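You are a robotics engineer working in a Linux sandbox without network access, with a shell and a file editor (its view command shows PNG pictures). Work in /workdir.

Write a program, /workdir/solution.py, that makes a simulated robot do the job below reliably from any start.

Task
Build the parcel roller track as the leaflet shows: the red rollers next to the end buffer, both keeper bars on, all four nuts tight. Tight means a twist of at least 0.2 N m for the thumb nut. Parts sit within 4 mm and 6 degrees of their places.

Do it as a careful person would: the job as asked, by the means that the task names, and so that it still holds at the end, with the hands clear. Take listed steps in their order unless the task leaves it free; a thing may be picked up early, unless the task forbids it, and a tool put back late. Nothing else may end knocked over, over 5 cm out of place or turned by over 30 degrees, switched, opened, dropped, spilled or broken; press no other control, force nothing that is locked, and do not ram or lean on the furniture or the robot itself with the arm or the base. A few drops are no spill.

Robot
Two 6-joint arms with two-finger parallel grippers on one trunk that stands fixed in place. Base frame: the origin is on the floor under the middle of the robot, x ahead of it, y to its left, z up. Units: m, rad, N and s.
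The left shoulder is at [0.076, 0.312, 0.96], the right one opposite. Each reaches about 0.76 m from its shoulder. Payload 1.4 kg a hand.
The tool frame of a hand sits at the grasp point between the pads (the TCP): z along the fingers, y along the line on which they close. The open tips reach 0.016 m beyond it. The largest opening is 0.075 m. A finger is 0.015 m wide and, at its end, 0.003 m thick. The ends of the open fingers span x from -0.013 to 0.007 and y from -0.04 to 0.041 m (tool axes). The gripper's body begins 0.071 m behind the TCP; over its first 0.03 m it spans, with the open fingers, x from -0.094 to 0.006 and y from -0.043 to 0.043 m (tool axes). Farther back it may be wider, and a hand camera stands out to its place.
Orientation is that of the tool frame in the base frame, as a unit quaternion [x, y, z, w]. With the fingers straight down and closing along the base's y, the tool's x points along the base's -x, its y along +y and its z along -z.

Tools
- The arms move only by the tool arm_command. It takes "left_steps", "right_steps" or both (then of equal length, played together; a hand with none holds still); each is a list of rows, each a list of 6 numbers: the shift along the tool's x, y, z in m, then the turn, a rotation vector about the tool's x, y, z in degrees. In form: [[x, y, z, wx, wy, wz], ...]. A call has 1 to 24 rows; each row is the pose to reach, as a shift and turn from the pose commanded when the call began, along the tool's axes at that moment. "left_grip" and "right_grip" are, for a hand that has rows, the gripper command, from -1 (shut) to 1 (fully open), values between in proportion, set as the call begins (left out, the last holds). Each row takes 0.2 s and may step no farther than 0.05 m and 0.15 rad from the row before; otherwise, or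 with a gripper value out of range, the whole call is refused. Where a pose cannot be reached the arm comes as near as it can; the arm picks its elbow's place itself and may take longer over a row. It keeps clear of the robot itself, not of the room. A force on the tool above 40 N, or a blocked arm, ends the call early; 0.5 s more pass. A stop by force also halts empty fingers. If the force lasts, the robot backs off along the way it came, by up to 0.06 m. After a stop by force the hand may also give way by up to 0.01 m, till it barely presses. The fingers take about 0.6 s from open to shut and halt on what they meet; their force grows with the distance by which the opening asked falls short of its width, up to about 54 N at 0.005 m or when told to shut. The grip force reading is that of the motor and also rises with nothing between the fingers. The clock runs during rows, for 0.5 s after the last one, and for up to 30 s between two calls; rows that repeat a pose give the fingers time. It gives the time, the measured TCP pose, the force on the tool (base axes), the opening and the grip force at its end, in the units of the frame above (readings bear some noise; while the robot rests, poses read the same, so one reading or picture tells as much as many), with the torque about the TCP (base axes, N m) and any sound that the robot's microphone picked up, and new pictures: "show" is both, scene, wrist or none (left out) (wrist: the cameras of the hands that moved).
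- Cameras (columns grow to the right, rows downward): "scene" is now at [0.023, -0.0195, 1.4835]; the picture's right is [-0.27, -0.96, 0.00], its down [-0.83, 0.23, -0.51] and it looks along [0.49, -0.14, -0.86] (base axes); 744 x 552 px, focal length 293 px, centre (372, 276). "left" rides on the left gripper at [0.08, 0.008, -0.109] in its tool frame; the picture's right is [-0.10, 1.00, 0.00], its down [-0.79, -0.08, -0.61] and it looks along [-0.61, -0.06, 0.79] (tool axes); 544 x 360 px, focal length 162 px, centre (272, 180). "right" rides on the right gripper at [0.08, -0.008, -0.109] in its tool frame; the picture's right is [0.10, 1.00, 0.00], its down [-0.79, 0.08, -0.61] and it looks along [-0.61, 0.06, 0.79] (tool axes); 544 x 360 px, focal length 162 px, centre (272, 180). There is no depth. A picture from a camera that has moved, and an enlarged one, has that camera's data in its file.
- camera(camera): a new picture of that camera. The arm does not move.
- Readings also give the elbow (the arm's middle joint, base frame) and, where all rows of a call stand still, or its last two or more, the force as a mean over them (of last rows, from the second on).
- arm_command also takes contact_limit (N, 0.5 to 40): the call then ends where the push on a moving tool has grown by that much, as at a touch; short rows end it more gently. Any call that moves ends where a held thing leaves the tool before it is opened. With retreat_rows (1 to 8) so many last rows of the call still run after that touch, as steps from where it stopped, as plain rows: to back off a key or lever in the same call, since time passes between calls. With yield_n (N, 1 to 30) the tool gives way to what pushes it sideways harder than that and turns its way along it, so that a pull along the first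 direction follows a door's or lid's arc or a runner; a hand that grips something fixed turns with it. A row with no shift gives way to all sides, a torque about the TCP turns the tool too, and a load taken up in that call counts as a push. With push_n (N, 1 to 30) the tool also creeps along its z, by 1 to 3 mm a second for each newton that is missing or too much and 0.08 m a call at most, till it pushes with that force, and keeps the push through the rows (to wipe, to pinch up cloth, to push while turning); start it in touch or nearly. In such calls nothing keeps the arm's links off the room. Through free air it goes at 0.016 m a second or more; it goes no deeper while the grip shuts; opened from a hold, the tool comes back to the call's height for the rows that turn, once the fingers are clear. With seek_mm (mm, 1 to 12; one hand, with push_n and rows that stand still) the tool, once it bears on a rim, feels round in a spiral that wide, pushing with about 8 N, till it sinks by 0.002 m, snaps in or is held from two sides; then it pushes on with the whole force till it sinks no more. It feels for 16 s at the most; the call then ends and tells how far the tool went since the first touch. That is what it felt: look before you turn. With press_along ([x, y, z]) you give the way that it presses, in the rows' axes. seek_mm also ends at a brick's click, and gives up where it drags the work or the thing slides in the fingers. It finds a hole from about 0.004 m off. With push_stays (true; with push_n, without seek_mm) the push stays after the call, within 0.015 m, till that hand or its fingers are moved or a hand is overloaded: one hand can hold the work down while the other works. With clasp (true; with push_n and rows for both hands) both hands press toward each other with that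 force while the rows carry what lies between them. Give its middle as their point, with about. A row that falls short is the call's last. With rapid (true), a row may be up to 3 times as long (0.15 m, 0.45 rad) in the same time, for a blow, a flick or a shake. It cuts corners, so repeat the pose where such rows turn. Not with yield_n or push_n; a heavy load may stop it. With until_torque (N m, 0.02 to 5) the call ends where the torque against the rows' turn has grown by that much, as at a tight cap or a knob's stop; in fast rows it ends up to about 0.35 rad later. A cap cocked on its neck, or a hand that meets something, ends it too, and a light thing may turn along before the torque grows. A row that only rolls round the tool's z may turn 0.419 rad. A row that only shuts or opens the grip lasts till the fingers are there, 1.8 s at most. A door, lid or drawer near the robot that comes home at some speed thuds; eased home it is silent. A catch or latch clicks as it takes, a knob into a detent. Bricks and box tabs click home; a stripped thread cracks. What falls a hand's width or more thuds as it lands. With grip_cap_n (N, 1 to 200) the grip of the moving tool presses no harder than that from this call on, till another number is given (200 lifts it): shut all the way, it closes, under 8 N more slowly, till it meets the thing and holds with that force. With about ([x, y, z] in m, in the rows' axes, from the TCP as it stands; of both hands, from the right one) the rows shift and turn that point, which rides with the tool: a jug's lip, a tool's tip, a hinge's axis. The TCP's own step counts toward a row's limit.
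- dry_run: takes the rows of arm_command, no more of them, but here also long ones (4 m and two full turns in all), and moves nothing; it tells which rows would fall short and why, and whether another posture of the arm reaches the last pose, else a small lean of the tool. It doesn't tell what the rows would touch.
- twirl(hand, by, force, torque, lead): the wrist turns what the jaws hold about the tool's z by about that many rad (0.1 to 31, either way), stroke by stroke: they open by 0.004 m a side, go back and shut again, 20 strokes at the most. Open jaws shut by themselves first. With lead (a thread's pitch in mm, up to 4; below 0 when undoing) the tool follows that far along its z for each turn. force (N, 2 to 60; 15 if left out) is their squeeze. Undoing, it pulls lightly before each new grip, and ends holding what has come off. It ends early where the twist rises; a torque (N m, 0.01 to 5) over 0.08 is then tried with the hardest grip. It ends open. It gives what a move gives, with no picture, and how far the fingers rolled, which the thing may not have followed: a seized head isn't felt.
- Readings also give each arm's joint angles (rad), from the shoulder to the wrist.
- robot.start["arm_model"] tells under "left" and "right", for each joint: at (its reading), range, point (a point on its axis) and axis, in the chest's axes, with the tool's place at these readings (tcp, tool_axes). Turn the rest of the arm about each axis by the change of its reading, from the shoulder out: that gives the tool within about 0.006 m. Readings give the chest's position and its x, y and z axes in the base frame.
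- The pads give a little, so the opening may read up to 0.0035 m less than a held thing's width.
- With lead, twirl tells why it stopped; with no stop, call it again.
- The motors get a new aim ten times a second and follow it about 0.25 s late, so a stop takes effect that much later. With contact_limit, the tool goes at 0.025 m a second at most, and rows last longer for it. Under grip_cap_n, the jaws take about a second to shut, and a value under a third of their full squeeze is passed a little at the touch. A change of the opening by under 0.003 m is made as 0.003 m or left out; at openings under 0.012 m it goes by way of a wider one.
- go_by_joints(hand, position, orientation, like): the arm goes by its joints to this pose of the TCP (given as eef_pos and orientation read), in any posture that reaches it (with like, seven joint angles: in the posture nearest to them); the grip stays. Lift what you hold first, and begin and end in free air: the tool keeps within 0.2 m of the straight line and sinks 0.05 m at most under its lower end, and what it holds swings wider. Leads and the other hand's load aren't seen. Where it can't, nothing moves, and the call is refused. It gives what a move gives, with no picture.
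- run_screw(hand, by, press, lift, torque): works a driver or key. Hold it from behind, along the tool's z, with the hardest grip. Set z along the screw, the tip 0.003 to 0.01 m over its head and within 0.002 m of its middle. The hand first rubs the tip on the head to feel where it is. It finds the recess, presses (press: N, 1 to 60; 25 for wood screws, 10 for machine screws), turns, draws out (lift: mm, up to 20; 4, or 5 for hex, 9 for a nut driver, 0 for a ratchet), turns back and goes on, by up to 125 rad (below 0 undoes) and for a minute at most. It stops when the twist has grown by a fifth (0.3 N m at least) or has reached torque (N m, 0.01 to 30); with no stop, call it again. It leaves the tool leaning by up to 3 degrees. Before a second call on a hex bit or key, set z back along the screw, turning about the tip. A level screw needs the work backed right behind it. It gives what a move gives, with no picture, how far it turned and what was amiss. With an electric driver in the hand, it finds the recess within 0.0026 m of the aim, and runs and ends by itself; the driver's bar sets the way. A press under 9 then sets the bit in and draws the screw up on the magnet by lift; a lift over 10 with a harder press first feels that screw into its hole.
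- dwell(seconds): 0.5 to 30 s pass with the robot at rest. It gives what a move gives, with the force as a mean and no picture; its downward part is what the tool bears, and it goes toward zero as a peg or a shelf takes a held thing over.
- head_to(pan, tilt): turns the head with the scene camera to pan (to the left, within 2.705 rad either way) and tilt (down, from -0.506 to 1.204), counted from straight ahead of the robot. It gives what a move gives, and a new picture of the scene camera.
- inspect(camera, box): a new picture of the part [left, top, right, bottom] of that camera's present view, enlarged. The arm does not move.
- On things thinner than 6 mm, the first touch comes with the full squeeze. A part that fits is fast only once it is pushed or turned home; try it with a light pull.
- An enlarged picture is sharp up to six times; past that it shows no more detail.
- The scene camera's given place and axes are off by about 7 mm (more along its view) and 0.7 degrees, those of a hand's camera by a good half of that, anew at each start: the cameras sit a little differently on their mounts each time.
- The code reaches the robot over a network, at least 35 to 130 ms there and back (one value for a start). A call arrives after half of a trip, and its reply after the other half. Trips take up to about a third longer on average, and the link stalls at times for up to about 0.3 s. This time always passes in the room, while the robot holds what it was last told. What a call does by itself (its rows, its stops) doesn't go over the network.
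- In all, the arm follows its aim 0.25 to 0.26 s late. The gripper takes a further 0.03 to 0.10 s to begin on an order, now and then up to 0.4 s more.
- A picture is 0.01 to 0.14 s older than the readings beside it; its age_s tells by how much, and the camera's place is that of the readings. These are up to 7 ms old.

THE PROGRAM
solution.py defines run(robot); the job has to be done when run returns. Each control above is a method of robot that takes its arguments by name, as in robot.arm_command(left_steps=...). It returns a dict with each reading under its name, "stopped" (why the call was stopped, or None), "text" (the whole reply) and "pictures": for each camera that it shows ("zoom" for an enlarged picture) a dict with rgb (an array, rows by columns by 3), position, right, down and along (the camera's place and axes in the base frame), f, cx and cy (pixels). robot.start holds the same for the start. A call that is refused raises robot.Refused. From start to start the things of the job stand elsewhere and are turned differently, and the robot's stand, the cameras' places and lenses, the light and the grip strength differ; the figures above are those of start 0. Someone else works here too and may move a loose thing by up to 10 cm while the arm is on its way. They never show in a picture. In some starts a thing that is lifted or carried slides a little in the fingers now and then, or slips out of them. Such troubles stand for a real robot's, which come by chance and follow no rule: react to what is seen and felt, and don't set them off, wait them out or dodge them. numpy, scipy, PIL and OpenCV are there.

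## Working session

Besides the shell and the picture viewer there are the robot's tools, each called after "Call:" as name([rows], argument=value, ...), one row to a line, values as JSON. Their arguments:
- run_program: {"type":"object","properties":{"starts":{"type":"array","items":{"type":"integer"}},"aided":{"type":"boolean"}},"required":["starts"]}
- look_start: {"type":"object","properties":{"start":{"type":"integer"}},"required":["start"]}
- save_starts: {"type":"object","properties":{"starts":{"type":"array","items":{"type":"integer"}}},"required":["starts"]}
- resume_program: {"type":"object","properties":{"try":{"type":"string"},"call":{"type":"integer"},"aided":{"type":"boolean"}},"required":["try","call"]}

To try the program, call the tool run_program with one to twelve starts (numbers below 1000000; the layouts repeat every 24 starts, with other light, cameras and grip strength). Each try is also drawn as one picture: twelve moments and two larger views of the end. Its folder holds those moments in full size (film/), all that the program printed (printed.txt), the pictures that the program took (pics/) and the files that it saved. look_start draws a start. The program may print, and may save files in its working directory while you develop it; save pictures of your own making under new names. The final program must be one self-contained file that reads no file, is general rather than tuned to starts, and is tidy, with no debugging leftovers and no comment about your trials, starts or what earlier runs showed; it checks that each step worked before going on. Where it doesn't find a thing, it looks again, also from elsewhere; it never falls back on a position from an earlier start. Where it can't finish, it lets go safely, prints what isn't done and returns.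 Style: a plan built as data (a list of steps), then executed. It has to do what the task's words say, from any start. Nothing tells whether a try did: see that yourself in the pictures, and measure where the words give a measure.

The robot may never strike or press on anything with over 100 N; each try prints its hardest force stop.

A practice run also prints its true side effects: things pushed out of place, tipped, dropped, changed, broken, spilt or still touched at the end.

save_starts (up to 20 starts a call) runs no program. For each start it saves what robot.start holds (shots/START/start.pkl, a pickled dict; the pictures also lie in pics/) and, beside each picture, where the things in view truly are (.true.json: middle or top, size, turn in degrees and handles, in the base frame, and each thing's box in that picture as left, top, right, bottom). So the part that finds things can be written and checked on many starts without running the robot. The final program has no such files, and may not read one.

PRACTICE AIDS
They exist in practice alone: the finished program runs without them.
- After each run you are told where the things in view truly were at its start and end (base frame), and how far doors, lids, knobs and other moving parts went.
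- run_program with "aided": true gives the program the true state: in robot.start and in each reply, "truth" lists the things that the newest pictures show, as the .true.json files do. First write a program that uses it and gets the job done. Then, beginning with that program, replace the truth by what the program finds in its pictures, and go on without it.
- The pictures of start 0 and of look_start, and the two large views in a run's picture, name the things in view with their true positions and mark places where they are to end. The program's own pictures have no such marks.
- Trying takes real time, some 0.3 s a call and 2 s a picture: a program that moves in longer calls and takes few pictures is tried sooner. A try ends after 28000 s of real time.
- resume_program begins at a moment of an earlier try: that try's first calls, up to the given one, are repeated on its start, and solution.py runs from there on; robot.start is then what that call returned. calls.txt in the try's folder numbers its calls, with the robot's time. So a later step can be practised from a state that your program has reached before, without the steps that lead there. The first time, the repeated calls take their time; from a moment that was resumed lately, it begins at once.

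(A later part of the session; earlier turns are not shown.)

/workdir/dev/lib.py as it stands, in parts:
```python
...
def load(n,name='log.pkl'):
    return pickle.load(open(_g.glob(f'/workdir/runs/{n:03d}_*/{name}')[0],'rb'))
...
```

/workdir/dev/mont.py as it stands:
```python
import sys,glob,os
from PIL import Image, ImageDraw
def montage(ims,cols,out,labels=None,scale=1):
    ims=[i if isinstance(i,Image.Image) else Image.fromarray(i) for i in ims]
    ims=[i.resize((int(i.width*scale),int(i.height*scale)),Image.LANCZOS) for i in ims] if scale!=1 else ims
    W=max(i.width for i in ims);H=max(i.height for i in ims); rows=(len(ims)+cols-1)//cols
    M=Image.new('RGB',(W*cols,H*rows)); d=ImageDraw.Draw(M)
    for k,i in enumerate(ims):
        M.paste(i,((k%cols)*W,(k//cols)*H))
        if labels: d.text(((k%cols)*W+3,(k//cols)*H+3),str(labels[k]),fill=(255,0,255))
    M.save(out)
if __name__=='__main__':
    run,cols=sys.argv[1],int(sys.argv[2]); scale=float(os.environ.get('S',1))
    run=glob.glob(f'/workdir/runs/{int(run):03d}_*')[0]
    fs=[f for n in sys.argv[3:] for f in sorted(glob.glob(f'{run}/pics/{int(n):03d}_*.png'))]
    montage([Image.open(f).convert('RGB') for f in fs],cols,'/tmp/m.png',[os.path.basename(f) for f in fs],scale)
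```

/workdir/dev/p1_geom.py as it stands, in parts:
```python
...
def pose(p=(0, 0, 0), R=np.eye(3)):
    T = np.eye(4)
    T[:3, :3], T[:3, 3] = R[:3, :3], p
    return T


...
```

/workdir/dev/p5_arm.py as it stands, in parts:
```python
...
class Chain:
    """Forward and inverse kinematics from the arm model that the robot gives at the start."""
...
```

```bash
cd /workdir; cat dev/p3_parts.py dev/p4_see.py dev/p5_arm.py dev/lib.py dev/base0.py
```

```text
# ---------------------------------------------------------------- the kit (sizes in mm)

SLOTS = -171.5 + 45 * np.arange(8)          # along the frame, towards the end buffer
STUDS = (-201, 173)
RAIL_Y, RAIL_TOP, SLOT_FLOOR, STUD_TOP = 75, 45, 36, 74
PIN_X, PIN_Y, PIN_TOP, TIE_TOP = 201.3, 35, 58, 30
TIES = ((-214, -189, 18), (-26.5, -1.5, 18), (188.5, 214, TIE_TOP))
RACK_SLOTS, RACK_AXLE_Z = 45 * (np.arange(4) - 1.5), 24.7
BAR_HOLE = 187


def frame_shape():
    s = Shape()
    for side in (-1, 1):
        y = side * RAIL_Y
        s.comb(BLUE, (-214, 214), (y - 8, y + 8), (4, RAIL_TOP), SLOTS, 9, SLOT_FLOOR, (2, 2))
        for x in STUDS:
            s.round(STEEL, (x, y, RAIL_TOP), (x, y, STUD_TOP - 0.5), 2.9, rims=(False, False))
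        s.round(STEEL, (PIN_X, side * PIN_Y, TIE_TOP), (PIN_X, side * PIN_Y, PIN_TOP - 1), 4, rims=(False, False))
    for *x, top in TIES:
        s.box(BLUE, x, (8 - RAIL_Y, RAIL_Y - 8), (4, top), 4)
    return s.done()


def rack_shape():
    s = Shape()
    s.box(WOOD, (-84, 84), (-69, 69), (0, 6), 0)
    for y in ((-83, -69), (69, 83)):
        s.comb(WOOD, (-84, 84), y, (0, 28), RACK_SLOTS, 10, 20.7, (1.5, 1.5))
    return s.done()


def roller_shape(colour):
    s = Shape()
    s.round(colour, (0, -61.2, 0), (0, 61.2, 0), 14.1)
    for side in (-1, 1):
        s.round(BLACK, (0, side * 61.2, 0), (0, side * 64.6, 0), 14.1, 12.7, rims=(False, True))
        s.round(STEEL, (0, side * 64.6, 0), (0, side * 81.7, 0), 3.8, rims=(False, True))
    return s.done()


def bar_shape():
    s = Shape()
    s.box(YELLOW, (-198, 198), (-8, 8), (-8, 8))
    for x in (-BAR_HOLE, BAR_HOLE):
        s.hole((x, 0, 8), 3.5)
    return s.done()


def buffer_shape():
    s = Shape()
    s.box(BLACK, (-11, 11), (-50, 50), (-25, 25))
    for y in (-PIN_Y, PIN_Y):
        s.hole((0, y, 25), 4.5)
    return s.done()


def nut_shape():
    s = Shape()
    s.round(BLACK, (0, 0, -6), (0, 0, 9), 13.3, rims=(False, True))
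    s.hole((0, 0, 9), 3.2)
    return s.done()


SHAPES = {"frame": frame_shape(), "rack": rack_shape(), "steel": roller_shape(STEEL), "red": roller_shape(RED),
          "bar": bar_shape(), "buffer": buffer_shape(), "nut": nut_shape()}


# ---------------------------------------------------------------- pictures and the fit of shapes to them

class Thing:
    """A shape at a pose T. doubt: how far it may be from there (shifts and turns, along its own axes)."""

    def __init__(self, kind, shape, T, doubt=None):
        self.kind, self.shape, self.T, self.doubt = kind, shape, T, doubt
        self.seen, self.sought, self.spread = 0, 0, None

    @property
    def p(self):
        return self.T[:3, 3]

    @property
    def share(self):
        """The share of its visible edges that the last fit found where they should be."""
        return self.seen / max(self.sought, 1)


def table_colour(rgb):
    x = rgb[::3, ::3].reshape(-1, 3).astype(float) + 1
    green = (x[:, 1] > 1.12 * x[:, 0]) & (x[:, 1] > 1.04 * x[:, 2]) & (x[:, 1] < 1.35 * x[:, 2]) & (x[:, 1] > 50)
    return np.median(x[green], 0) if green.mean() > 0.02 else None


def likeness(rgb, green):
    """For each colour in the last axis: how much it looks like TABLE, BLUE, ... (0 to 1), judged against the table."""
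    def over(x, edge, width):
        return np.clip((x - edge) / width + 0.5, 0, 1)

    log = np.log((rgb + 4) / (green + 4))
    a, b, light = log[..., 0] - log[..., 1], log[..., 2] - log[..., 1], log.mean(-1)
    blue = over(b - a, 0.3, 0.2)
    red = over(a, 0.72, 0.2)
    yellow = over(-b - a, 0.05, 0.2) * over(-b, 0.3, 0.15)
    wood = over(a - b, 0.3, 0.15) * over(a, 0.22, 0.1) * (1 - yellow) * (1 - red)
    table = over(-np.hypot(a, b), -0.15, 0.1) * over(light, -1.1, 0.3)
    plain = (1 - blue) * (1 - red) * (1 - yellow)
    steel = plain * over(light, -0.8, 0.3) * (1 - 0.7 * table) * (1 - 0.7 * wood)
    black = plain * over(-light, 0.45, 0.25) * (1 - 0.7 * table)
    return np.stack([table, blue, yellow, wood, red, steel, black, over(-light, 0, 0.4), black], -1)


class Picture:
    def __init__(self, shot, green):
        self.rgb = shot["rgb"][..., :3].astype(np.float32)
        self.f, self.centre = shot["f"], np.array([shot["cx"], shot["cy"]], float)
        self.size = np.array(self.rgb.shape[1::-1])
        self.green = green
        axes = np.array([shot["right"], shot["down"], shot["along"]], float).T
        self.told = pose(shot["position"], Rotation.from_matrix(axes).as_matrix())
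        self.blurred = {}

    def project(self, points):
        """Pixels of points that are given in the camera's axes."""
        return self.centre + self.f * points[..., :2] / np.maximum(points[..., 2:], 1e-3)

    def rays(self, pixels):
        pixels = np.asarray(pixels, float)
        return unit(np.concatenate([(pixels - self.centre) / self.f, np.ones_like(pixels[..., :1])], -1))

    def sample(self, pixels, scale):
        if scale not in self.blurred:
            self.blurred[scale] = cv2.GaussianBlur(self.rgb, (0, 0), 0.6 * scale)
        grid = (pixels - 0.5).astype(np.float32)
        return cv2.remap(self.blurred[scale], grid, None, cv2.INTER_LINEAR, borderMode=cv2.BORDER_REPLICATE)


def cast(placed, rays):
    """First hits of the camera's rays on (shape, pose in the camera's axes) pairs: depth, colour, normal."""
    depth, colour, normal = np.full(len(rays), np.inf), np.full(len(rays), TABLE), np.zeros((len(rays), 3))
    for shape, T in placed:
        t, c, n = shape.cast(inv(T)[:3, 3], rays @ T[:3, :3])
        better = t < depth
        depth[better], colour[better], normal[better] = t[better], c[better], n[better] @ T[:3, :3].T
    return depth, colour, normal


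def visible_edges(picture, placed, wanted, up, scale, most=500):
    """Edge points of placed[i], i in wanted, that the picture should show, with the colours on their two sides."""
    owner, local, seen_at, across = [], [], [], []
    for i in wanted:
        shape, T = placed[i]
        points, tangents = shape.edges(inv(T)[:3, 3])
        X = apply(T, points)
        pixels = picture.project(X)
        run = picture.project(X + MM * tangents @ T[:3, :3].T) - pixels
        speed = np.linalg.norm(run, axis=1)
        ok = np.flatnonzero((X[:, 2] > 0.02) & (speed > 0.2 * picture.f * MM / np.maximum(X[:, 2], 0.02))
                            & np.all((pixels > 4 * scale) & (pixels < picture.size - 4 * scale), 1))
        steps = np.cumsum(np.minimum(speed[ok] * Shape.SPACING / MM, 3 * scale))
        if len(ok):
            ok = ok[np.unique((steps / max(3 * scale, steps[-1] / (3 * most))).astype(int), return_index=True)[1]]
        owner.append(np.full(len(ok), i))
        local.append(points[ok])
        seen_at.append(X[ok])
        across.append(unit(run[ok][:, ::-1] * [1, -1]))
    owner, local, X, across = (np.concatenate(v) for v in (owner, local, seen_at, across))
    ok = cast(placed, unit(X))[0] > np.linalg.norm(X, axis=1) - 0.4 * MM
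    owner, local, X, across = owner[ok], local[ok], X[ok], across[ok]
    offsets = np.array([-2.2 * scale, -0.1, 0.1, 2.2 * scale])[:, None, None]
    depth, colour, normal = cast(placed, picture.rays(picture.project(X) + offsets * across).reshape(-1, 3))
    depth, colour, normal = depth.reshape(4, -1), colour.reshape(4, -1), normal.reshape(4, -1, 3)
    rise = (normal[3] - normal[0]) @ up
    plain = (colour[0] == colour[1]) & (colour[2] == colour[3]) & np.all(colour != HAND, 0)
    crease = ((normal[1] * normal[2]).sum(1) < 0.9) & (np.abs(rise) > 0.5) & (colour[0] != STEEL)
    ok = plain & ((colour[0] != colour[3]) | crease)
    sign = np.where(colour[0] == colour[3], np.sign(rise), 0) + (colour[0] == HOLE) - 1 * (colour[3] == HOLE)
    return owner[ok], local[ok], X[ok], across[ok], colour[0][ok], colour[3][ok], sign[ok]


def find_edges(picture, pixels, across, before, after, sign, scale, reach):
    """Searches across each expected edge for a step between its two colours. Gives pixels and which were found."""
    n = int(np.ceil(reach / scale * 2))
    offsets = np.arange(-n - 6, n + 7) * scale / 2
    line = pixels[:, None] + offsets[:, None] * across[:, None]
    side = (across[:, ::-1] * [1, -1])[:, None] * scale
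    profile = sum(picture.sample(line + k * side, scale) for k in (-1, 0, 1)) / 3
    like = likeness(profile, picture.green)
    root = np.sqrt(profile + 4)
    step = root[:, 7:-3] - root[:, 3:-7]
    strength = np.where(sign[:, None] == 0, np.linalg.norm(step, axis=2), step.sum(2) * sign[:, None] / 1.73)
    rows = np.arange(len(pixels))
    gate = like[rows, 1:-11, before] * like[rows, 11:-1, after]
    lower, middle, upper = strength[:, :-2], strength[:, 1:-1], strength[:, 2:]
    peak = (middle >= lower) & (middle > upper) & (middle > 0.3) & (gate > 0.2)
    score = peak * gate * middle / (middle + 1.5) * np.exp(-0.5 * (offsets[6:-6] / (0.7 * reach)) ** 2)
    best = score.argmax(1)
    lower, middle, upper = lower[rows, best], middle[rows, best], upper[rows, best]
    fine = np.clip((upper - lower) / np.maximum(2 * (2 * middle - lower - upper), 1e-6), -0.5, 0.5)
    return pixels + (offsets[6 + best] + fine * scale / 2)[:, None] * across, score[rows, best] > 0


def fit(pictures, mount, T, doubt, things, carried=(), slack=(0.04, 0.015, 0.006)):
    """Moves the camera's carrier and the things that have a doubt until their edges match the pictures.

    T is the carrier's pose, mount the camera's pose on it, and the carried things are posed in the carrier's axes.
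    slack lists how far (rad) each round searches. Gives the carrier's pose; the things are changed in place.
    """
    carrier = Thing("carrier", None, T, doubt)
    everything = list(things) + list(carried)
    free = [t for t in [carrier] + everything if t.doubt is not None]
    column = {id(t): 6 * k for k, t in enumerate(free)}
    prior = [t.T for t in free]
    weight = np.concatenate([np.zeros(0)] + [1 / np.square(t.doubt) for t in free])
    wanted = [i for i, t in enumerate(everything)
              if t.kind != "hand" and (t.doubt is not None or (doubt is not None and i < len(things)))]

    def in_camera():
        view = inv(carrier.T @ mount)
        return [view @ t.T for t in things] + [inv(mount) @ t.T for t in carried]

    def misses(picture, owner, local, found, across, poses):
        stack = np.array(poses)[owner]
        X = np.einsum("nij,nj->ni", stack[:, :3, :3], local) + stack[:, :3, 3]
        z = np.maximum(X[:, 2], 1e-3)
        pull = np.c_[across, -(across * X[:, :2]).sum(1) / z] * (picture.f / z)[:, None]
        J = np.zeros((len(X), len(weight)))
        for i in np.unique(owner):
            if id(everything[i]) in column:
                k, own = column[id(everything[i])], pull[owner == i] @ poses[i][:3, :3]
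                J[owner == i, k:k + 6] = np.c_[own, np.cross(local[owner == i], own)]
        if doubt is not None:
            fixed = owner < len(things)
            own = -pull[fixed] @ mount[:3, :3].T
            J[fixed, :6] = np.c_[own, np.cross(apply(mount, X[fixed]), own)]
        return ((found - picture.project(X)) * across).sum(1), J

    normal = np.diag(weight)
    for angle in slack:
        placed = list(zip((t.shape for t in everything), in_camera()))
        matches, sought = [], np.zeros(len(everything))
        for picture in pictures:
            reach = max(3.0, angle * picture.f)
            scale = 1 if reach < 14 else 2 if reach < 40 else 3
            up = (carrier.T @ mount)[2, :3]
            owner, local, X, across, before, after, sign = visible_edges(picture, placed, wanted, up, scale)
            if len(owner):
                found, ok = find_edges(picture, picture.project(X), across, before, after, sign, scale, reach)
                sought += np.bincount(owner, minlength=len(everything))
                matches.append((picture, reach, owner[ok], local[ok], found[ok], across[ok]))
        for narrowing in (0.6, 0.4, 0.25, 0.15, 0.1, 0.1):
            normal, poses = np.diag(weight), in_camera()
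            drift = np.concatenate([np.zeros(0)] + [np.r_[(inv(t.T) @ P)[:3, 3], turn_of(inv(t.T) @ P)]
                                                    for t, P in zip(free, prior)])
            pull, seen = weight * drift, np.zeros(len(everything))
            for picture, reach, *match in matches:
                miss, J = misses(picture, *match, poses)
                width = max(0.6, narrowing * reach)
                w = 0.1 / width ** 2 / (1 + (miss / width) ** 2) ** 2
                normal += J.T @ (J * w[:, None])
                pull += J.T @ (w * miss)
                seen += np.bincount(match[0][np.abs(miss) < 1.5], minlength=len(everything))
            step = np.linalg.solve(normal, pull) if len(free) else ()
            for t in free:
                k = column[id(t)]
                t.T = t.T @ pose(step[k:k + 3], turn(step[k + 3:k + 6]))
        for i in wanted:
            everything[i].seen, everything[i].sought = int(seen[i]), int(sought[i])
    spread = np.sqrt(np.diag(np.linalg.inv(normal))) if len(free) else ()
    for t in free:
        t.spread = spread[column[id(t)]:column[id(t)] + 6]
    carrier.seen, carrier.sought = int(seen[:len(things)].sum()), int(sought[:len(things)].sum())
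    return carrier


# ---------------------------------------------------------------- an arm's kinematics

def skew(v):
    return np.array([[0, -v[2], v[1]], [v[2], 0, -v[0]], [-v[1], v[0], 0]])


class Chain:
    """Forward and inverse kinematics from the arm model that the robot gives at the start."""

    def __init__(self, start, side):
        model = start["arm_model"][side]
        chest = pose(start["chest position"], np.array(start["chest axes"]).T)
        self.joints = [i for i, (low, high) in enumerate(model["range"]) if high > low]
        self.rest = np.array(model["at"])[self.joints]
        self.low, self.high = np.array(model["range"])[self.joints].T
        self.points = apply(chest, model["point"])[self.joints]
        self.axes = unit(np.array(model["axis"])[self.joints] @ chest[:3, :3].T)
        self.skews = [(skew(a), skew(a) @ skew(a)) for a in self.axes]
        self.tool = chest @ pose(model["tcp"], Rotation.from_matrix(np.array(model["tool_axes"]).T).as_matrix())

    def forward(self, q):
        """The tool's pose and its Jacobian."""
        R, t, points, axes = np.eye(3), np.zeros(3), [], []
        for point, axis, (K, K2), angle in zip(self.points, self.axes, self.skews, q - self.rest):
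            points.append(R @ point + t)
            axes.append(R @ axis)
            R = R @ (np.eye(3) + np.sin(angle) * K + (1 - np.cos(angle)) * K2)
            t = points[-1] - R @ point
        T = pose(t, R) @ self.tool
        return T, np.vstack([np.cross(axes, T[:3, 3] - np.array(points)).T, np.transpose(axes)])

import glob as _g, os as _o
for _f in sorted(_g.glob(_o.path.dirname(_o.path.abspath(__file__))+'/p[0-9]*.py')):
    exec(compile(open(_f).read(),_f,'exec'))
np.set_printoptions(precision=4,suppress=True,linewidth=170)
import pickle
def load(n,name='log.pkl'):
    return pickle.load(open(_g.glob(f'/workdir/runs/{n:03d}_*/{name}')[0],'rb'))
def overlay(picture,mount,T,things,carried=(),mag=2,reach=4):
    ev=list(things)+list(carried); view=inv(T@mount)
    placed=[(t.shape,view@t.T) for t in things]+[(t.shape,inv(mount)@t.T) for t in carried]
    owner,local,X,across,be,af,sg=visible_edges(picture,placed,[i for i,t in enumerate(ev) if t.kind!='hand'],(T@mount)[2,:3],1)
    im=cv2.resize(np.clip((picture.rgb/255)**0.8*255,0,255).astype(np.uint8),None,fx=mag,fy=mag,interpolation=cv2.INTER_CUBIC)
    if len(owner):
        px=picture.project(X); found,ok=find_edges(picture,px,across,be,af,sg,1,reach)
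        for p,f,o in zip(px,found,ok):
            c=(255,0,0) if not o else (0,255,0) if length(p-f)<1 else (255,255,0)
            cv2.circle(im,tuple(((p*mag-0.5)*16).astype(int)),14,c,-1,cv2.LINE_AA,4)
            if o and length(p-f)>=1: cv2.line(im,tuple((p*mag).astype(int)),tuple((f*mag).astype(int)),(255,0,255))
    for t,(sh,P) in zip(ev,placed):
        if t.kind=='hand':
            X=apply(P,sh.points[::2]); 
            for p in picture.project(X[X[:,2]>0.02]): cv2.circle(im,tuple(((p*mag-0.5)*16).astype(int)),8,(0,200,255),-1,cv2.LINE_AA,4)
    return im
from mont import montage
import numpy as np, pickle, time
from scipy.spatial.transform import Rotation as Rot
np.set_printoptions(precision=4,suppress=True,linewidth=170)
def rv(v): return Rot.from_rotvec(v).as_matrix()
def logR(R): return Rot.from_matrix(R).as_rotvec()
def Rz(a): return rv([0,0,a])
DOWN=np.diag([-1.,1,-1])
def tool(yaw=0,lean=0,side=0):
    """yaw deg about vertical; lean deg about closing axis (+: fingers point away from camera side); side about tool x"""
    return Rz(np.radians(yaw))@DOWN@rv([0,-np.radians(lean),0])@rv([np.radians(side),0,0])
class Bot:
    def __init__(s,robot):
        s.r=robot; s.last=robot.start; s.log=[]
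        s.cmd={h:s.pose(h) for h in ('left','right')}
    def pose(s,h):
        return np.array(s.last[h+'_eef_pos']),Rot.from_quat(s.last[h+'_orientation']).as_matrix()
    def call(s,name,tag='',**k):
        r=getattr(s.r,name)(**k)
        if 'left_eef_pos' in r: s.last=r
        s.log.append(dict(name=name,tag=tag,args=k,reply=r,cmd=dict(s.cmd)))
        return r
    def rows(s,h,p,R,step=0.03,ang=0.12,hold=0):
        p0,R0=s.cmd[h]
        d=R0.T@(p-p0); w=logR(R0.T@R)
        n=int(max(1,np.ceil(np.linalg.norm(d)/step),np.ceil(np.linalg.norm(w)/ang)))
        return [list(np.r_[d*k/n,np.degrees(w)*k/n]) for k in list(range(1,n+1))+[n]*hold]
    def go(s,h,p,R=None,grip=None,step=0.03,ang=0.12,hold=0,tag='',quiet=False,**k):
        p=np.array(p,float)
        if R is None: R=s.cmd[h][1]
        while True:
            rows=s.rows(h,p,R,step,ang,hold); part=rows[:24]
            a={h+'_steps':part}
            if grip is not None: a[h+'_grip']=grip
            p0,R0=s.cmd[h]; e=np.array(part[-1])
            s.cmd[h]=(p0+R0@e[:3],R0@rv(np.radians(e[3:])))
            r=s.call('arm_command',tag,**a,**k)
            if len(rows)<=24 or r['stopped']: break
        if not quiet: s.say(h,tag)
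        return r
    def say(s,h,tag=''):
        pm,Rm=s.pose(h); pc,Rc=s.cmd[h]; r=s.last
        print(f"{r['time']:.1f} {tag} {h} p={pm} err_mm={np.round((pm-pc)*1000,1)} err_deg={np.round(np.degrees(logR(Rm@Rc.T)),2)} F={r[h+'_force']} T={r[h+'_torque']} open={r[h+'_opening']} ff={r[h+'_finger_force']} q={np.array(r[h+'_joint angles'])[[0,1,3,4,5,6]]} stop={r['stopped']}")
    def reach(s,h,p,R,n=2,**k):
        """move so that the reading gets to p,R"""
        for i in range(n):
            pm,Rm=s.pose(h); pc,Rc=s.cmd[h]
            r=s.go(h,pc+np.array(p)-pm,Rc@Rm.T@R,**k)
        return r
    def pic(s,cam,box=None,tag=''):
        if box is None: r=s.call('camera',tag,camera=cam); return r['pictures'][cam]
        r=s.call('inspect',tag,camera=cam,box=[int(b) for b in box]); return r['pictures']['zoom']
    def save(s,name='log.pkl'):
        pickle.dump(dict(start=s.r.start,log=s.log),open(name,'wb'))
def proj(c,P):
    d=np.asarray(P,float)-np.array(c['position']); z=d@np.array(c['along'])
    return np.stack([c['cx']+c['f']*(d@np.array(c['right']))/z,c['cy']+c['f']*(d@np.array(c['down']))/z],-1)
def box_at(c,P,zoom):
    u=proj(c,P); H,W=c['rgb'].shape[:2]; w,h=W/zoom,H/zoom
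    l=np.clip(u[0]-w/2,0,W-w); t=np.clip(u[1]-h/2,0,H-h)
    return [l,t,l+w,t+h]
```

```bash
cd /workdir; cat dev/e3.py; cat runs/006_start2/printed.txt | cut -c1-260 | tail -50; cat dev/cal2.py dev/cal3.py; cat dev/mont.py
```

```text
def run(robot):
    b=Bot(robot)
    try:
        h='right'
        b.go(h,[0.53,-0.263,0.87],tool(0,20),grip=0.3,tag='over')
        b.reach(h,[0.534,-0.263,0.765],tool(0,20),tag='down'); b.pic(h)
        b.go(h,b.cmd[h][0],grip=-1,hold=4,tag='grip')
        for k in range(8):
            b.go(h,b.cmd[h][0]+[0,0,0.008],hold=2,tag='lift')
        b.pic(h); b.pic('scene')
        b.go(h,b.cmd[h][0]+[0,0,-0.064],hold=2,step=0.008,tag='lower')
        p,R=b.pose(h)
        for k in range(10):
            b.reach(h,p+[-0.004*(k+1),0,0],R,n=1,hold=2,tag='pull')
        b.pic(h); b.pic('scene')
        b.go(h,*b.pose(h),tag='relax')
        b.go(h,b.cmd[h][0],grip=0.3,hold=4,tag='open')
        b.go(h,b.cmd[h][0]+[-0.03,0,0.1],tag='up')
    finally:
        b.save()
2.6 over right p=[ 0.5265 -0.2625  0.8707] err_mm=[-3.5  0.5  0.7] err_deg=[-0.17 -0.04 -0.38] F=[-5.7, 0.3, -0.1] T=[-0.03, -0.02, -0.1] open=0.0489 ff=0.0 q=[0.084 0.66  1.379 0.756 1.604 0.084] stop=None
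4.0 down right p=[ 0.5374 -0.2631  0.7656] err_mm=[-0.1  0.4  1.3] err_deg=[-0.3   0.04 -0.29] F=[-4.2, 0.3, 1.3] T=[-0.05, 0.1, -0.02] open=0.0489 ff=0.2 q=[0.08  0.86  1.473 0.463 1.599 0.073] stop=None
4.7 down right p=[ 0.5331 -0.2631  0.7615] err_mm=[-1.   0.3 -2.2] err_deg=[-0.19  0.46 -0.26] F=[5.6, 1.7, -0.6] T=[-0.05, 0.06, -0.02] open=0.0489 ff=0.0 q=[0.08  0.857 1.497 0.445 1.597 0.075] stop=None
6.6 grip right p=[ 0.5324 -0.2643  0.7598] err_mm=[-1.7 -0.9 -3.9] err_deg=[-0.91  0.34  0.54] F=[1.8, 1.8, -0.3] T=[-0.59, 0.28, 0.11] open=0.026 ff=52.8 q=[0.08  0.855 1.506 0.436 1.602 0.059] stop=None
7.7 lift right p=[ 0.5324 -0.2645  0.7599] err_mm=[ -1.7  -1.1 -11.8] err_deg=[-0.91  0.34  0.54] F=[3.6, 1.4, -2.8] T=[-0.5, 0.16, 0.1] open=0.026 ff=53.3 q=[0.08  0.855 1.506 0.436 1.602 0.059] stop=None
9.0 lift right p=[ 0.5324 -0.2645  0.7603] err_mm=[ -1.7  -1.1 -19.4] err_deg=[-0.93  0.34  0.65] F=[3.7, 1.9, -5.8] T=[-0.41, 0.2, 0.13] open=0.026 ff=52.8 q=[0.08  0.855 1.506 0.438 1.602 0.059] stop=None
10.1 lift right p=[ 0.5285 -0.2643  0.7608] err_mm=[ -5.6  -0.9 -26.9] err_deg=[-1.05  1.28  0.63] F=[3.6, 2.5, -8.0] T=[-0.38, -0.07, 0.05] open=0.0258 ff=53.4 q=[0.082 0.853 1.501 0.463 1.604 0.059] stop=None
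11.3 lift right p=[ 0.5235 -0.2644  0.7615] err_mm=[-10.6  -1.  -34.2] err_deg=[-0.97  2.66  0.19] F=[2.2, 2.1, -8.7] T=[-0.51, -0.08, -0.11] open=0.0258 ff=53.2 q=[0.082 0.853 1.496 0.49  1.606 0.068] stop=None
12.5 lift right p=[ 0.521  -0.2645  0.7632] err_mm=[-13.1  -1.1 -40.5] err_deg=[-1.02  3.49 -0.17] F=[1.0, 2.5, -11.4] T=[-0.6, -0.39, -0.2] open=0.0258 ff=52.7 q=[0.084 0.852 1.491 0.511 1.607 0.073] stop=None
13.6 lift right p=[ 0.5175 -0.2651  0.7698] err_mm=[-16.6  -1.7 -41.9] err_deg=[-1.57  4.17 -0.38] F=[1.6, 3.6, -12.6] T=[-0.64, -0.23, -0.22] open=0.026 ff=52.6 q=[0.086 0.838 1.487 0.543 1.616 0.077] stop=None
14.8 lift right p=[ 0.5148 -0.2659  0.7754] err_mm=[-19.3  -2.5 -44.3] err_deg=[-1.8   4.98 -0.42] F=[1.2, 3.3, -13.4] T=[-0.66, -0.16, -0.24] open=0.026 ff=53.3 q=[0.086 0.829 1.477 0.578 1.618 0.077] stop=None
16.0 lift right p=[ 0.5141 -0.2659  0.7818] err_mm=[-20.   -2.5 -45.9] err_deg=[-2.38  5.33 -0.4 ] F=[1.3, 2.3, -13.4] T=[-0.71, -0.11, -0.27] open=0.0262 ff=52.8 q=[0.087 0.82  1.463 0.606 1.627 0.077] stop=None
18.7 lower right p=[ 0.5114 -0.2668  0.7618] err_mm=[-22.7  -3.4  -1.9] err_deg=[-1.07  5.11 -1.22] F=[-2.1, 2.0, 6.3] T=[-0.32, -0.14, -0.21] open=0.0258 ff=53.1 q=[0.079 0.845 1.506 0.532 1.607 0.087] stop=None
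19.9 pull right p=[ 0.5112 -0.267   0.7618] err_mm=[-18.9  -3.6  -1.9] err_deg=[-0.92  4.06 -1.43] F=[1.2, 2.1, 2.4] T=[-0.56, 0.32, -0.23] open=0.0258 ff=52.6 q=[0.079 0.829 1.538 0.497 1.607 0.089] stop=None
21.0 pull right p=[ 0.5107 -0.2663  0.7616] err_mm=[-11.6  -3.1  -2.1] err_deg=[-0.78  2.66 -1.53] F=[0.7, 2.7, -0.5] T=[-0.63, 0.27, -0.34] open=0.0258 ff=53.1 q=[0.08  0.824 1.55  0.485 1.609 0.089] stop=None
22.2 pull right p=[ 0.5102 -0.2658  0.7613] err_mm=[-0.8 -2.1 -2.6] err_deg=[-0.66  0.22 -1.51] F=[2.9, 2.4, -2.2] T=[-0.6, 0.25, -0.28] open=0.0258 ff=53.3 q=[0.082 0.81  1.583 0.449 1.611 0.091] stop=None
23.4 pull right p=[ 0.5097 -0.2655  0.7611] err_mm=[13.5 -0.8 -3.3] err_deg=[-0.53 -2.68 -1.49] F=[2.8, 0.4, -5.0] T=[-0.37, -0.02, -0.19] open=0.0258 ff=52.9 q=[0.082 0.801 1.599 0.431 1.613 0.091] stop=None
24.5 pull right p=[ 0.5025 -0.2664  0.7609] err_mm=[24.6 -0.4 -4.2] err_deg=[-0.47 -5.24 -1.94] F=[6.3, 2.2, -5.4] T=[-0.45, 0.1, -0.31] open=0.0258 ff=52.8 q=[0.082 0.785 1.63  0.424 1.616 0.099] stop=None
25.7 pull right p=[ 0.4944 -0.2681  0.7615] err_mm=[31.6 -1.7 -4.5] err_deg=[-0.57 -7.22 -3.21] F=[9.2, 4.8, -9.6] T=[-0.64, -0.27, -0.79] open=0.0258 ff=52.6 q=[0.08  0.764 1.665 0.421 1.62  0.108] stop=None
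26.9 pull right p=[ 0.491  -0.2668  0.761 ] err_mm=[39.2 -1.7 -5.3] err_deg=[-0.69 -8.75 -4.37] F=[6.1, 3.1, -6.3] T=[-0.34, -0.1, -0.71] open=0.026 ff=53.2 q=[0.084 0.761 1.672 0.424 1.62  0.112] stop=None
28.0 pull right p=[ 0.4817 -0.2671  0.7615] err_mm=[41.5 -2.  -5.6] err_deg=[-0.94 -9.34 -5.76] F=[7.3, 2.3, -6.3] T=[-0.35, -0.22, -0.92] open=0.026 ff=53.2 q=[0.086 0.744 1.702 0.428 1.62  0.119] stop=None
29.2 pull right p=[ 0.4755 -0.2673  0.7615] err_mm=[41.6 -2.5 -5.9] err_deg=[-1.11 -9.36 -7.15] F=[7.4, 2.5, -4.9] T=[-0.26, -0.03, -1.02] open=0.0262 ff=52.8 q=[0.086 0.733 1.721 0.431 1.618 0.119] stop=None
30.5 pull right p=[ 0.4717 -0.2672  0.7617] err_mm=[41.9 -2.9 -6. ] err_deg=[-1.3  -8.91 -8.31] F=[7.6, 1.2, -4.9] T=[-0.13, -0.04, -1.24] open=0.0265 ff=53.2 q=[0.086 0.724 1.735 0.431 1.616 0.115] stop=None
31.6 relax right p=[ 0.4746 -0.2684  0.7617] err_mm=[ 2.9 -1.2  0. ] err_deg=[ 0.01 -1.07 -2.07] F=[3.0, 1.9, -2.4] T=[-0.27, -0.07, -0.29] open=0.026 ff=53.0 q=[0.084 0.723 1.742 0.414 1.627 0.147] stop=None
33.4 open right p=[ 0.4733 -0.2691  0.7614] err_mm=[ 1.6 -1.9 -0.3] err_deg=[-0.12 -0.59 -0.93] F=[0.6, -1.3, -0.1] T=[-0.03, -0.06, -0.07] open=0.0489 ff=0.0 q=[0.084 0.723 1.742 0.419 1.623 0.126] stop=None
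34.7 up right p=[ 0.4399 -0.2672  0.8586] err_mm=[-1.8  0.  -3.1] err_deg=[-0.32  0.23 -0.16] F=[-0.1, -0.5, -2.2] T=[-0.01, -0.04, 0.03] open=0.0489 ff=0.1 q=[0.094 0.44  1.763 0.695 1.623 0.124] stop=None
from cal1 import *
from scipy.spatial import cKDTree
import json
d=dict(D0); d.update(f_rail_in=67,f_out=83,f_top=45,f_floor=36,f_ctop=30,f_ctop0=20,f_ctop1=20,f_pintop=57,f_stud0=-201,f_stud1=173,f_studv=75,b_hole=187,f_slot0=-171.5,n_z0=2,f_bot=4,f_c0a=-214,f_c0b=-189,f_c1a=-12.5,f_c1b=12.5,f_c2a=188.5,f_c2b=214,r_tube=61.2,r_cap=64.6,r_capr=12.7,r_z=24.7,k_sw=10,k_top=28,k_base=6)
d={k:v+0.00137*(i%7+1) for i,(k,v) in enumerate(d.items())}
FIX=['f_bot','b_half','r_end','n_top','f_pitch','b_h']
names=[k for k in d if k not in FIX]
sp=[e['reply']['pictures'][k] for e in log[:11] for k in e['reply'].get('pictures',{})]
green=table_colour(sp[0]['rgb']); groups=[[Picture(s,green) for s in sp[1:]]]
wp=[e['reply']['pictures'][k] for e in log[11:] for k in e['reply'].get('pictures',{})]
gw=table_colour(wp[0]['rgb'])
for i in range(0,10,2): groups.append([Picture(s,gw) for s in wp[i:i+2]])
groups.append([Picture(wp[13],gw)])
th=things_of(truth,d); th[17-1].T=flat_pose(th[16].p,-60*DEG)
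dou=[t.doubt for t in th]
for t in th: t.doubt=None
cams=[]
for g in groups:
    c=fit(g[:1],np.eye(4),g[0].told,np.r_[[0.01]*3,[4*DEG]*3],th,slack=(0.12,0.08,0.04,0.02,0.01,0.005) if cams else (0.03,0.01,0.003))
    print(gap(g[0].told,c.T)*np.r_[[1000]*3,[57.3]*3],c.seen,c.sought); cams.append(c.T)
def shapes(d):
    return {'steel roller':roller_shape(d),'brake roller':roller_shape(d,RED),'keeper bar':bar_shape(d),'end buffer':buffer_shape(d),'thumb nut':nut_shape(d),'track frame':frame_shape(d),'roller rest':rack_shape(d)}
pre={'steel roller':'r','brake roller':'r','keeper bar':'b','end buffer':'e','thumb nut':'n','track frame':'f','roller rest':'k'}
for it,reach in enumerate([8,6,6,5,4,3,3,3]):
    S=shapes(d); dS={k:shapes({**d,k:d[k]+1e-5}) for k in names}
    for t in th:
        t.shape=S[t.kind]
        if pre[t.kind]=='r': t.T[2,3]=0.74+d['r_z']*MM
    nc,nt=len(cams),len(th); N=6*nc+3*nt+len(names); A=np.zeros((N,N)); b=np.zeros(N); allr=[]
    for ci,g in enumerate(groups):
        for pic in g:
            placed=[(t.shape,inv(cams[ci])@t.T) for t in th]
            owner,local,X,across,be,af,sg=visible_edges(pic,placed,range(nt),cams[ci][2,:3],1)
            found,ok=find_edges(pic,pic.project(X),across,be,af,sg,1,reach)
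            owner,local,X,across,found=owner[ok],local[ok],X[ok],across[ok],found[ok]
            z=X[:,2]; pull=np.c_[across,-(across*X[:,:2]).sum(1)/z]*(pic.f/z)[:,None]
            r=((found-pic.project(X))*across).sum(1); J=np.zeros((len(r),N))
            J[:,6*ci:6*ci+6]=np.c_[-pull,np.cross(X,-pull)]
            for i in np.unique(owner):
                m=owner==i; own=pull[m]@placed[i][1][:3,:3]; eye=inv(placed[i][1])[:3,3]
                Rw=th[i].T[:3,:3]
                J[m,6*nc+3*i:6*nc+3*i+3]=np.c_[own[:,:2],np.cross(local[m],own)[:,2]]
                P0=th[i].shape.edges(eye)[0]; idx=cKDTree(P0).query(local[m])[1]
                for j,k in enumerate(names):
                    if k[0]!=pre[th[i].kind]: continue
                    if k=='r_z': J[m,6*nc+3*nt+j]=own[:,2]*MM; continue
                    P1=dS[k][th[i].kind].edges(eye)[0]
                    if len(P1)==len(P0): J[m,6*nc+3*nt+j]=((P1[idx]-P0[idx])/1e-5*own).sum(1)
            wd=max(0.7,reach/4); w=1/(1+(r/wd)**2)**2; A+=J.T@(J*w[:,None]); b+=J.T@(w*r); allr.append(r)
    pr=np.r_[np.full(6*nc,1.0),np.concatenate([[1e14]*3 if t.kind=='track frame' else [1e5,1e5,1e3] for t in th]),np.full(len(names),3.0)]
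    C=np.linalg.inv(A+np.diag(pr)); x=C@b
    for ci in range(nc): cams[ci]=cams[ci]@pose(x[6*ci:6*ci+3],turn(x[6*ci+3:6*ci+6]))
    for i,t in enumerate(th): s=x[6*nc+3*i:][:3]; t.T=t.T@flat_pose([s[0],s[1],0],s[2])
    for j,k in enumerate(names): d[k]+=x[6*nc+3*nt+j]
    r=np.concatenate(allr); print(it,len(r),np.median(np.abs(r)))
sd=np.sqrt(np.diag(C))[6*nc+3*nt:]
print({k:(round(float(d[k]),2),round(float(s),2)) for k,s in zip(names,sd)})
for g,c in zip(groups,cams): print(gap(g[0].told,c)*np.r_[[1000]*3,[57.3]*3])
for t in th: print(t.kind,t.p,round(yaw_of(t.T)/DEG,2),end='; ')
pickle.dump((d,cams,[t.T for t in th]),open('cal2.pkl','wb'))
montage([overlay(groups[0][i],np.eye(4),cams[0],th,mag=1,reach=4) for i in (2,5)]+[overlay(groups[i][1],np.eye(4),cams[i],th,mag=1.36,reach=4) for i in (1,2,3,5)],2,'/tmp/m.png')
from lib import *
from scipy.spatial import cKDTree
d,cams,Ts=pickle.load(open('cal2.pkl','rb'))
kinds=['steel']*6+['red']*2+['bar']*2+['buffer']+['nut']*4+['frame','rack','rack']
th=[Thing(k,SHAPES[k],T) for k,T in zip(kinds,Ts)]
L=load(4)
wp=[(e['reply']['pictures'][k]) for e in L['log'][11:] for k in e['reply'].get('pictures',{})]
g=table_colour(wp[0]['rgb'])
M={'right':np.array([[ 0.0966,-0.7869,-0.6094,0.0808],[0.9953,0.0772,0.0581,-0.0082],[0.0013,-0.6122,0.7907,-0.1096],[0,0,0,1]]),'left':np.array([[-0.0992,-0.7868,-0.6092,0.0805],[0.9951,-0.0774,-0.0622,0.0078],[0.0018,-0.6124,0.7906,-0.1102],[0,0,0,1]])}
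for h in M: M[h]=pose(M[h][:3,3],Rotation.from_matrix(M[h][:3,:3]).as_matrix())
V=[(Picture(s,g),o,'right',cams[6]) for s,o in zip(wp[10:14],[0.038,0.0189,0.0,0.0748])]
V+=[(Picture(wp[i],g),0.075,'right',cams[1+i//2]) for i in range(10)]
x0=np.array([[16,5.5,-1,0,2.5],[-3,5,-14,0,8],[-50,3,-45,1.5,30],[-66,3,-58,3,32]])+0.01*np.random.default_rng(0).random((4,5))
def fingers(x,o):
    s=Shape()
    for sd in (-1,1):
        sec=[[(a,sd*(o*500+b),z) for a,b in ((xn,yi),(xf,yi),(xf,yo),(xn,yo))] for z,xn,xf,yi,yo in x]
        for a,b in zip(sec,sec[1:]): s.block(BLACK,a,b)
    return s.done()
x=x0.copy()
for it,reach in enumerate([20,16,12,9,6,4,3,3,3]):
    A=np.zeros((20,20));b=np.zeros(20);rs=[]
    for pic,o,h,cam in V:
        sh=fingers(x,o); placed=[(t.shape,inv(cam)@t.T) for t in th]+[(sh,inv(M[h]))]
        owner,local,X,across,be,af,sg=visible_edges(pic,placed,[len(th)],cam[2,:3],1)
        k=be!=af; local,X,across,be,af,sg=local[k],X[k],across[k],be[k],af[k],sg[k]
        found,ok=find_edges(pic,pic.project(X),across,be,af,sg,1,max(3,reach*pic.f/490))
        local,X,across,found=local[ok],X[ok],across[ok],found[ok]
        z=X[:,2]; own=(np.c_[across,-(across*X[:,:2]).sum(1)/z]*(pic.f/z)[:,None])@inv(M[h])[:3,:3]
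        r=((found-pic.project(X))*across).sum(1); idx=cKDTree(sh.points).query(local)[1]; J=np.zeros((len(r),20))
        for j in range(20):
            y=x.copy(); y.flat[j]+=1e-6; P=fingers(y,o).points
            if len(P)==len(sh.points): J[:,j]=((P[idx]-sh.points[idx])/1e-6*own).sum(1)
        w=1/(1+(r/max(0.7,reach/3))**2)**2; A+=J.T@(J*w[:,None]); b+=J.T@(w*r); rs.append(r)
    pr=np.full(20,0.3); pr[3]=100
    x+=np.linalg.solve(A+np.diag(pr),b+pr*0.3*(x0-x).ravel()).reshape(4,5); r=np.concatenate(rs); print(len(r),np.median(abs(r)))
print(np.round(x,2))
montage([overlay(p,M[h],cam@inv(M[h]),th,[Thing('f',fingers(x,o),np.eye(4))],mag=1.3) for p,o,h,cam in [V[i] for i in (0,2,3,4)]],2,'/tmp/m.png')
import sys,glob,os
from PIL import Image, ImageDraw
def montage(ims,cols,out,labels=None,scale=1):
    ims=[i if isinstance(i,Image.Image) else Image.fromarray(i) for i in ims]
    ims=[i.resize((int(i.width*scale),int(i.height*scale)),Image.LANCZOS) for i in ims] if scale!=1 else ims
    W=max(i.width for i in ims);H=max(i.height for i in ims); rows=(len(ims)+cols-1)//cols
    M=Image.new('RGB',(W*cols,H*rows)); d=ImageDraw.Draw(M)
    for k,i in enumerate(ims):
        M.paste(i,((k%cols)*W,(k//cols)*H))
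        if labels: d.text(((k%cols)*W+3,(k//cols)*H+3),str(labels[k]),fill=(255,0,255))
    M.save(out)
if __name__=='__main__':
    run,cols=sys.argv[1],int(sys.argv[2]); scale=float(os.environ.get('S',1))
    run=glob.glob(f'/workdir/runs/{int(run):03d}_*')[0]
    fs=[f for n in sys.argv[3:] for f in sorted(glob.glob(f'{run}/pics/{int(n):03d}_*.png'))]
    montage([Image.open(f).convert('RGB') for f in fs],cols,'/tmp/m.png',[os.path.basename(f) for f in fs],scale)
```

View /workdir/start0/pics/000_scene.png

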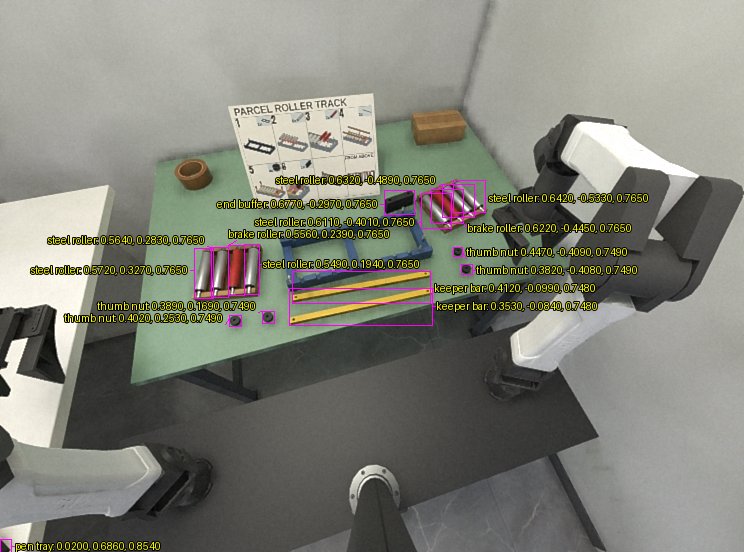

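View /workdir/runs/006_start2/film.png

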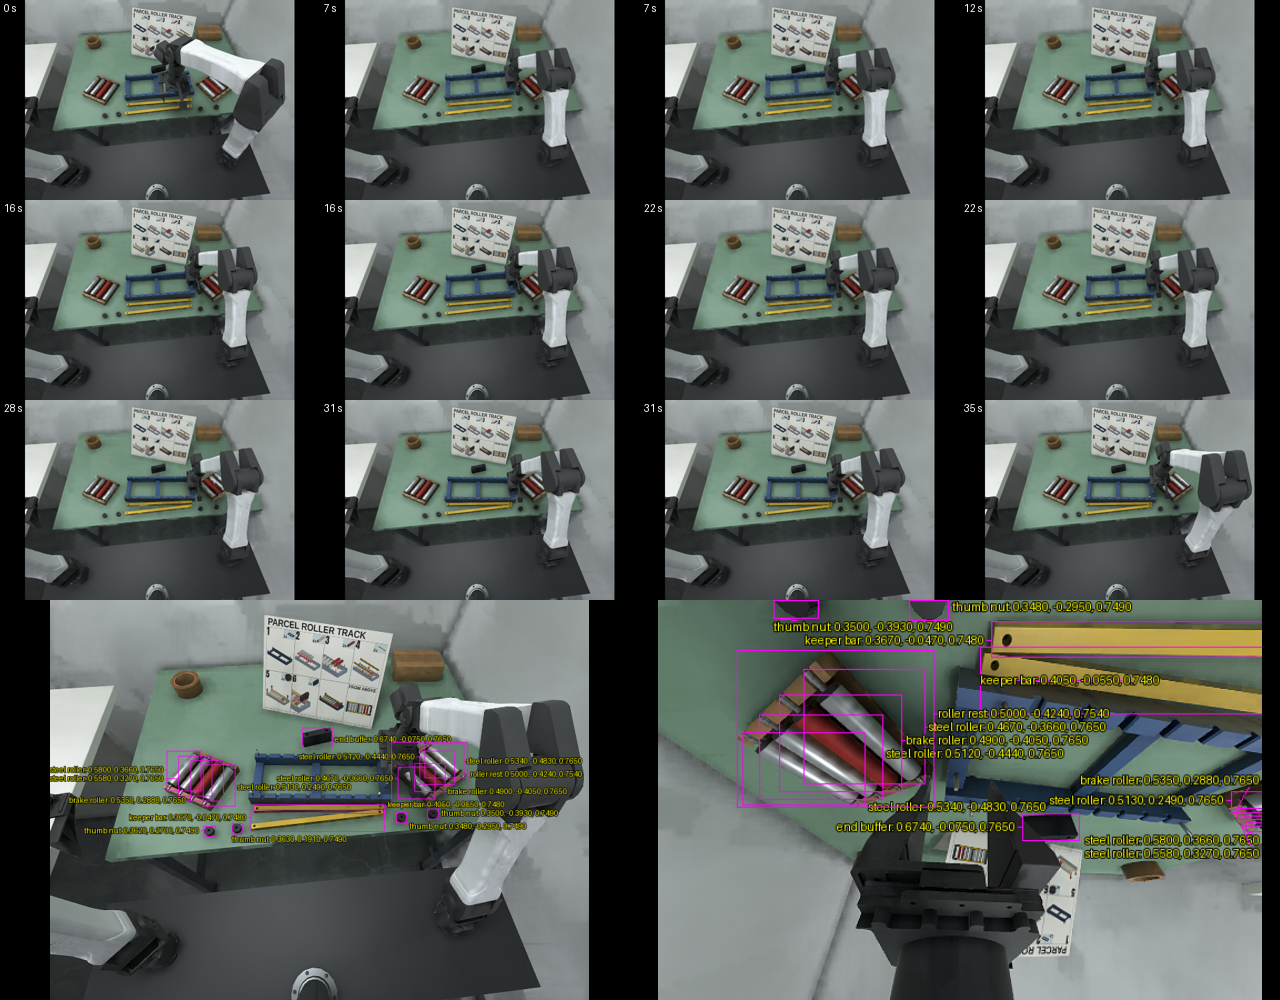

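```bash
cd /workdir/dev; cat > /tmp/a.py <<'E'
from lib import *
s=pickle.load(open('/workdir/shots/2/start.pkl','rb'))
m=s['arm_model']['right']
for k,v in m.items(): print(k,v)
c=Chain(s,'right')
q=np.array([0,np.pi/2,0,0,np.pi/2,0])
def frames(c,q):
    R,t=np.eye(3),np.zeros(3)
    for point,axis,(K,K2),a in zip(c.points,c.axes,c.skews,q-c.rest):
        p=R@point+t; print(p,R@axis)
        R=R@(np.eye(3)+np.sin(a)*K+(1-np.cos(a))*K2); t=p-R@point
    print(pose(t,R)@c.tool)
frames(c,q)
import json,glob
for i in range(12):
    s=pickle.load(open(f'/workdir/shots/{i}/start.pkl','rb'))
    T=[]
    for f in glob.glob(f'/workdir/shots/{i}/pics/*.true.json'):
        T+=json.load(open(f)) if isinstance(json.load(open(f)),list) else json.load(open(f)).get('things',[])
    if i==0: print(T[:2])
    print(i,s['chest position'],s['chest axes'][0],s['arm_model']['right']['point'][0],s['arm_model']['left']['point'][0])
E
PYTHONPATH=. python3 /tmp/a.py; cat an1.py
```

```text
from lib import *
d,cams,Ts=pickle.load(open('cal2.pkl','rb'))
kinds=['steel']*6+['red']*2+['bar']*2+['buffer']+['nut']*4+['frame','rack','rack']
th=[Thing(k,SHAPES[k],T) for k,T in zip(kinds,Ts)]
L=load(5); out=[]; green={}; corr={}
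last=None
for e in L['log']:
    r=e['reply']
    if e['tag']=='err':
        h=e['args']['camera']; s=r['pictures'][h]
        green.setdefault(h,table_colour(s['rgb'])); pic=Picture(s,green[h])
        rr=r if h+'_eef_pos' in r else last
        Tr=pose(rr[h+'_eef_pos'],Rotation.from_quat(rr[h+'_orientation']).as_matrix())
        mount=inv(Tr)@pic.told
        c=fit([pic],mount,nudged(Tr,corr.get(h,np.zeros(6))),np.r_[[0.01]*3,[4*DEG]*3],th,slack=(0.15,0.1,0.06,0.03,0.015,0.015))
        g=gap(Tr,c.T); corr[h]=g
        q=np.array(rr[h+'_joint angles'])[[0,1,3,4,5,6]]
        print(h,Tr[:3,3],np.round(g*np.r_[[1000]*3,[57.3]*3],2),c.seen,c.sought,np.round(c.spread*np.r_[[1000]*3,[57.3]*3],2),np.round(mount[:3,3]*1000,1))
        out.append((h,q,Tr,c.T,c.share,mount,pic.told))
    if 'left_eef_pos' in r: last=r
print([k for k in r.keys()])
pickle.dump(out,open('an1.pkl','wb'))Traceback (most recent call last):
  File "/tmp/a.py", line 1, in <module>
    from lib import *
  File "/workdir/dev/lib.py", line 3, in <module>
    exec(compile(open(_f).read(),_f,'exec'))
    ~~~~^^^^^^^^^^^^^^^^^^^^^^^^^^^^^^^^^^^^
  File "/workdir/dev/p1_geom.py", line 1, in <module>
    import cv2
ModuleNotFoundError: No module named 'cv2'
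```

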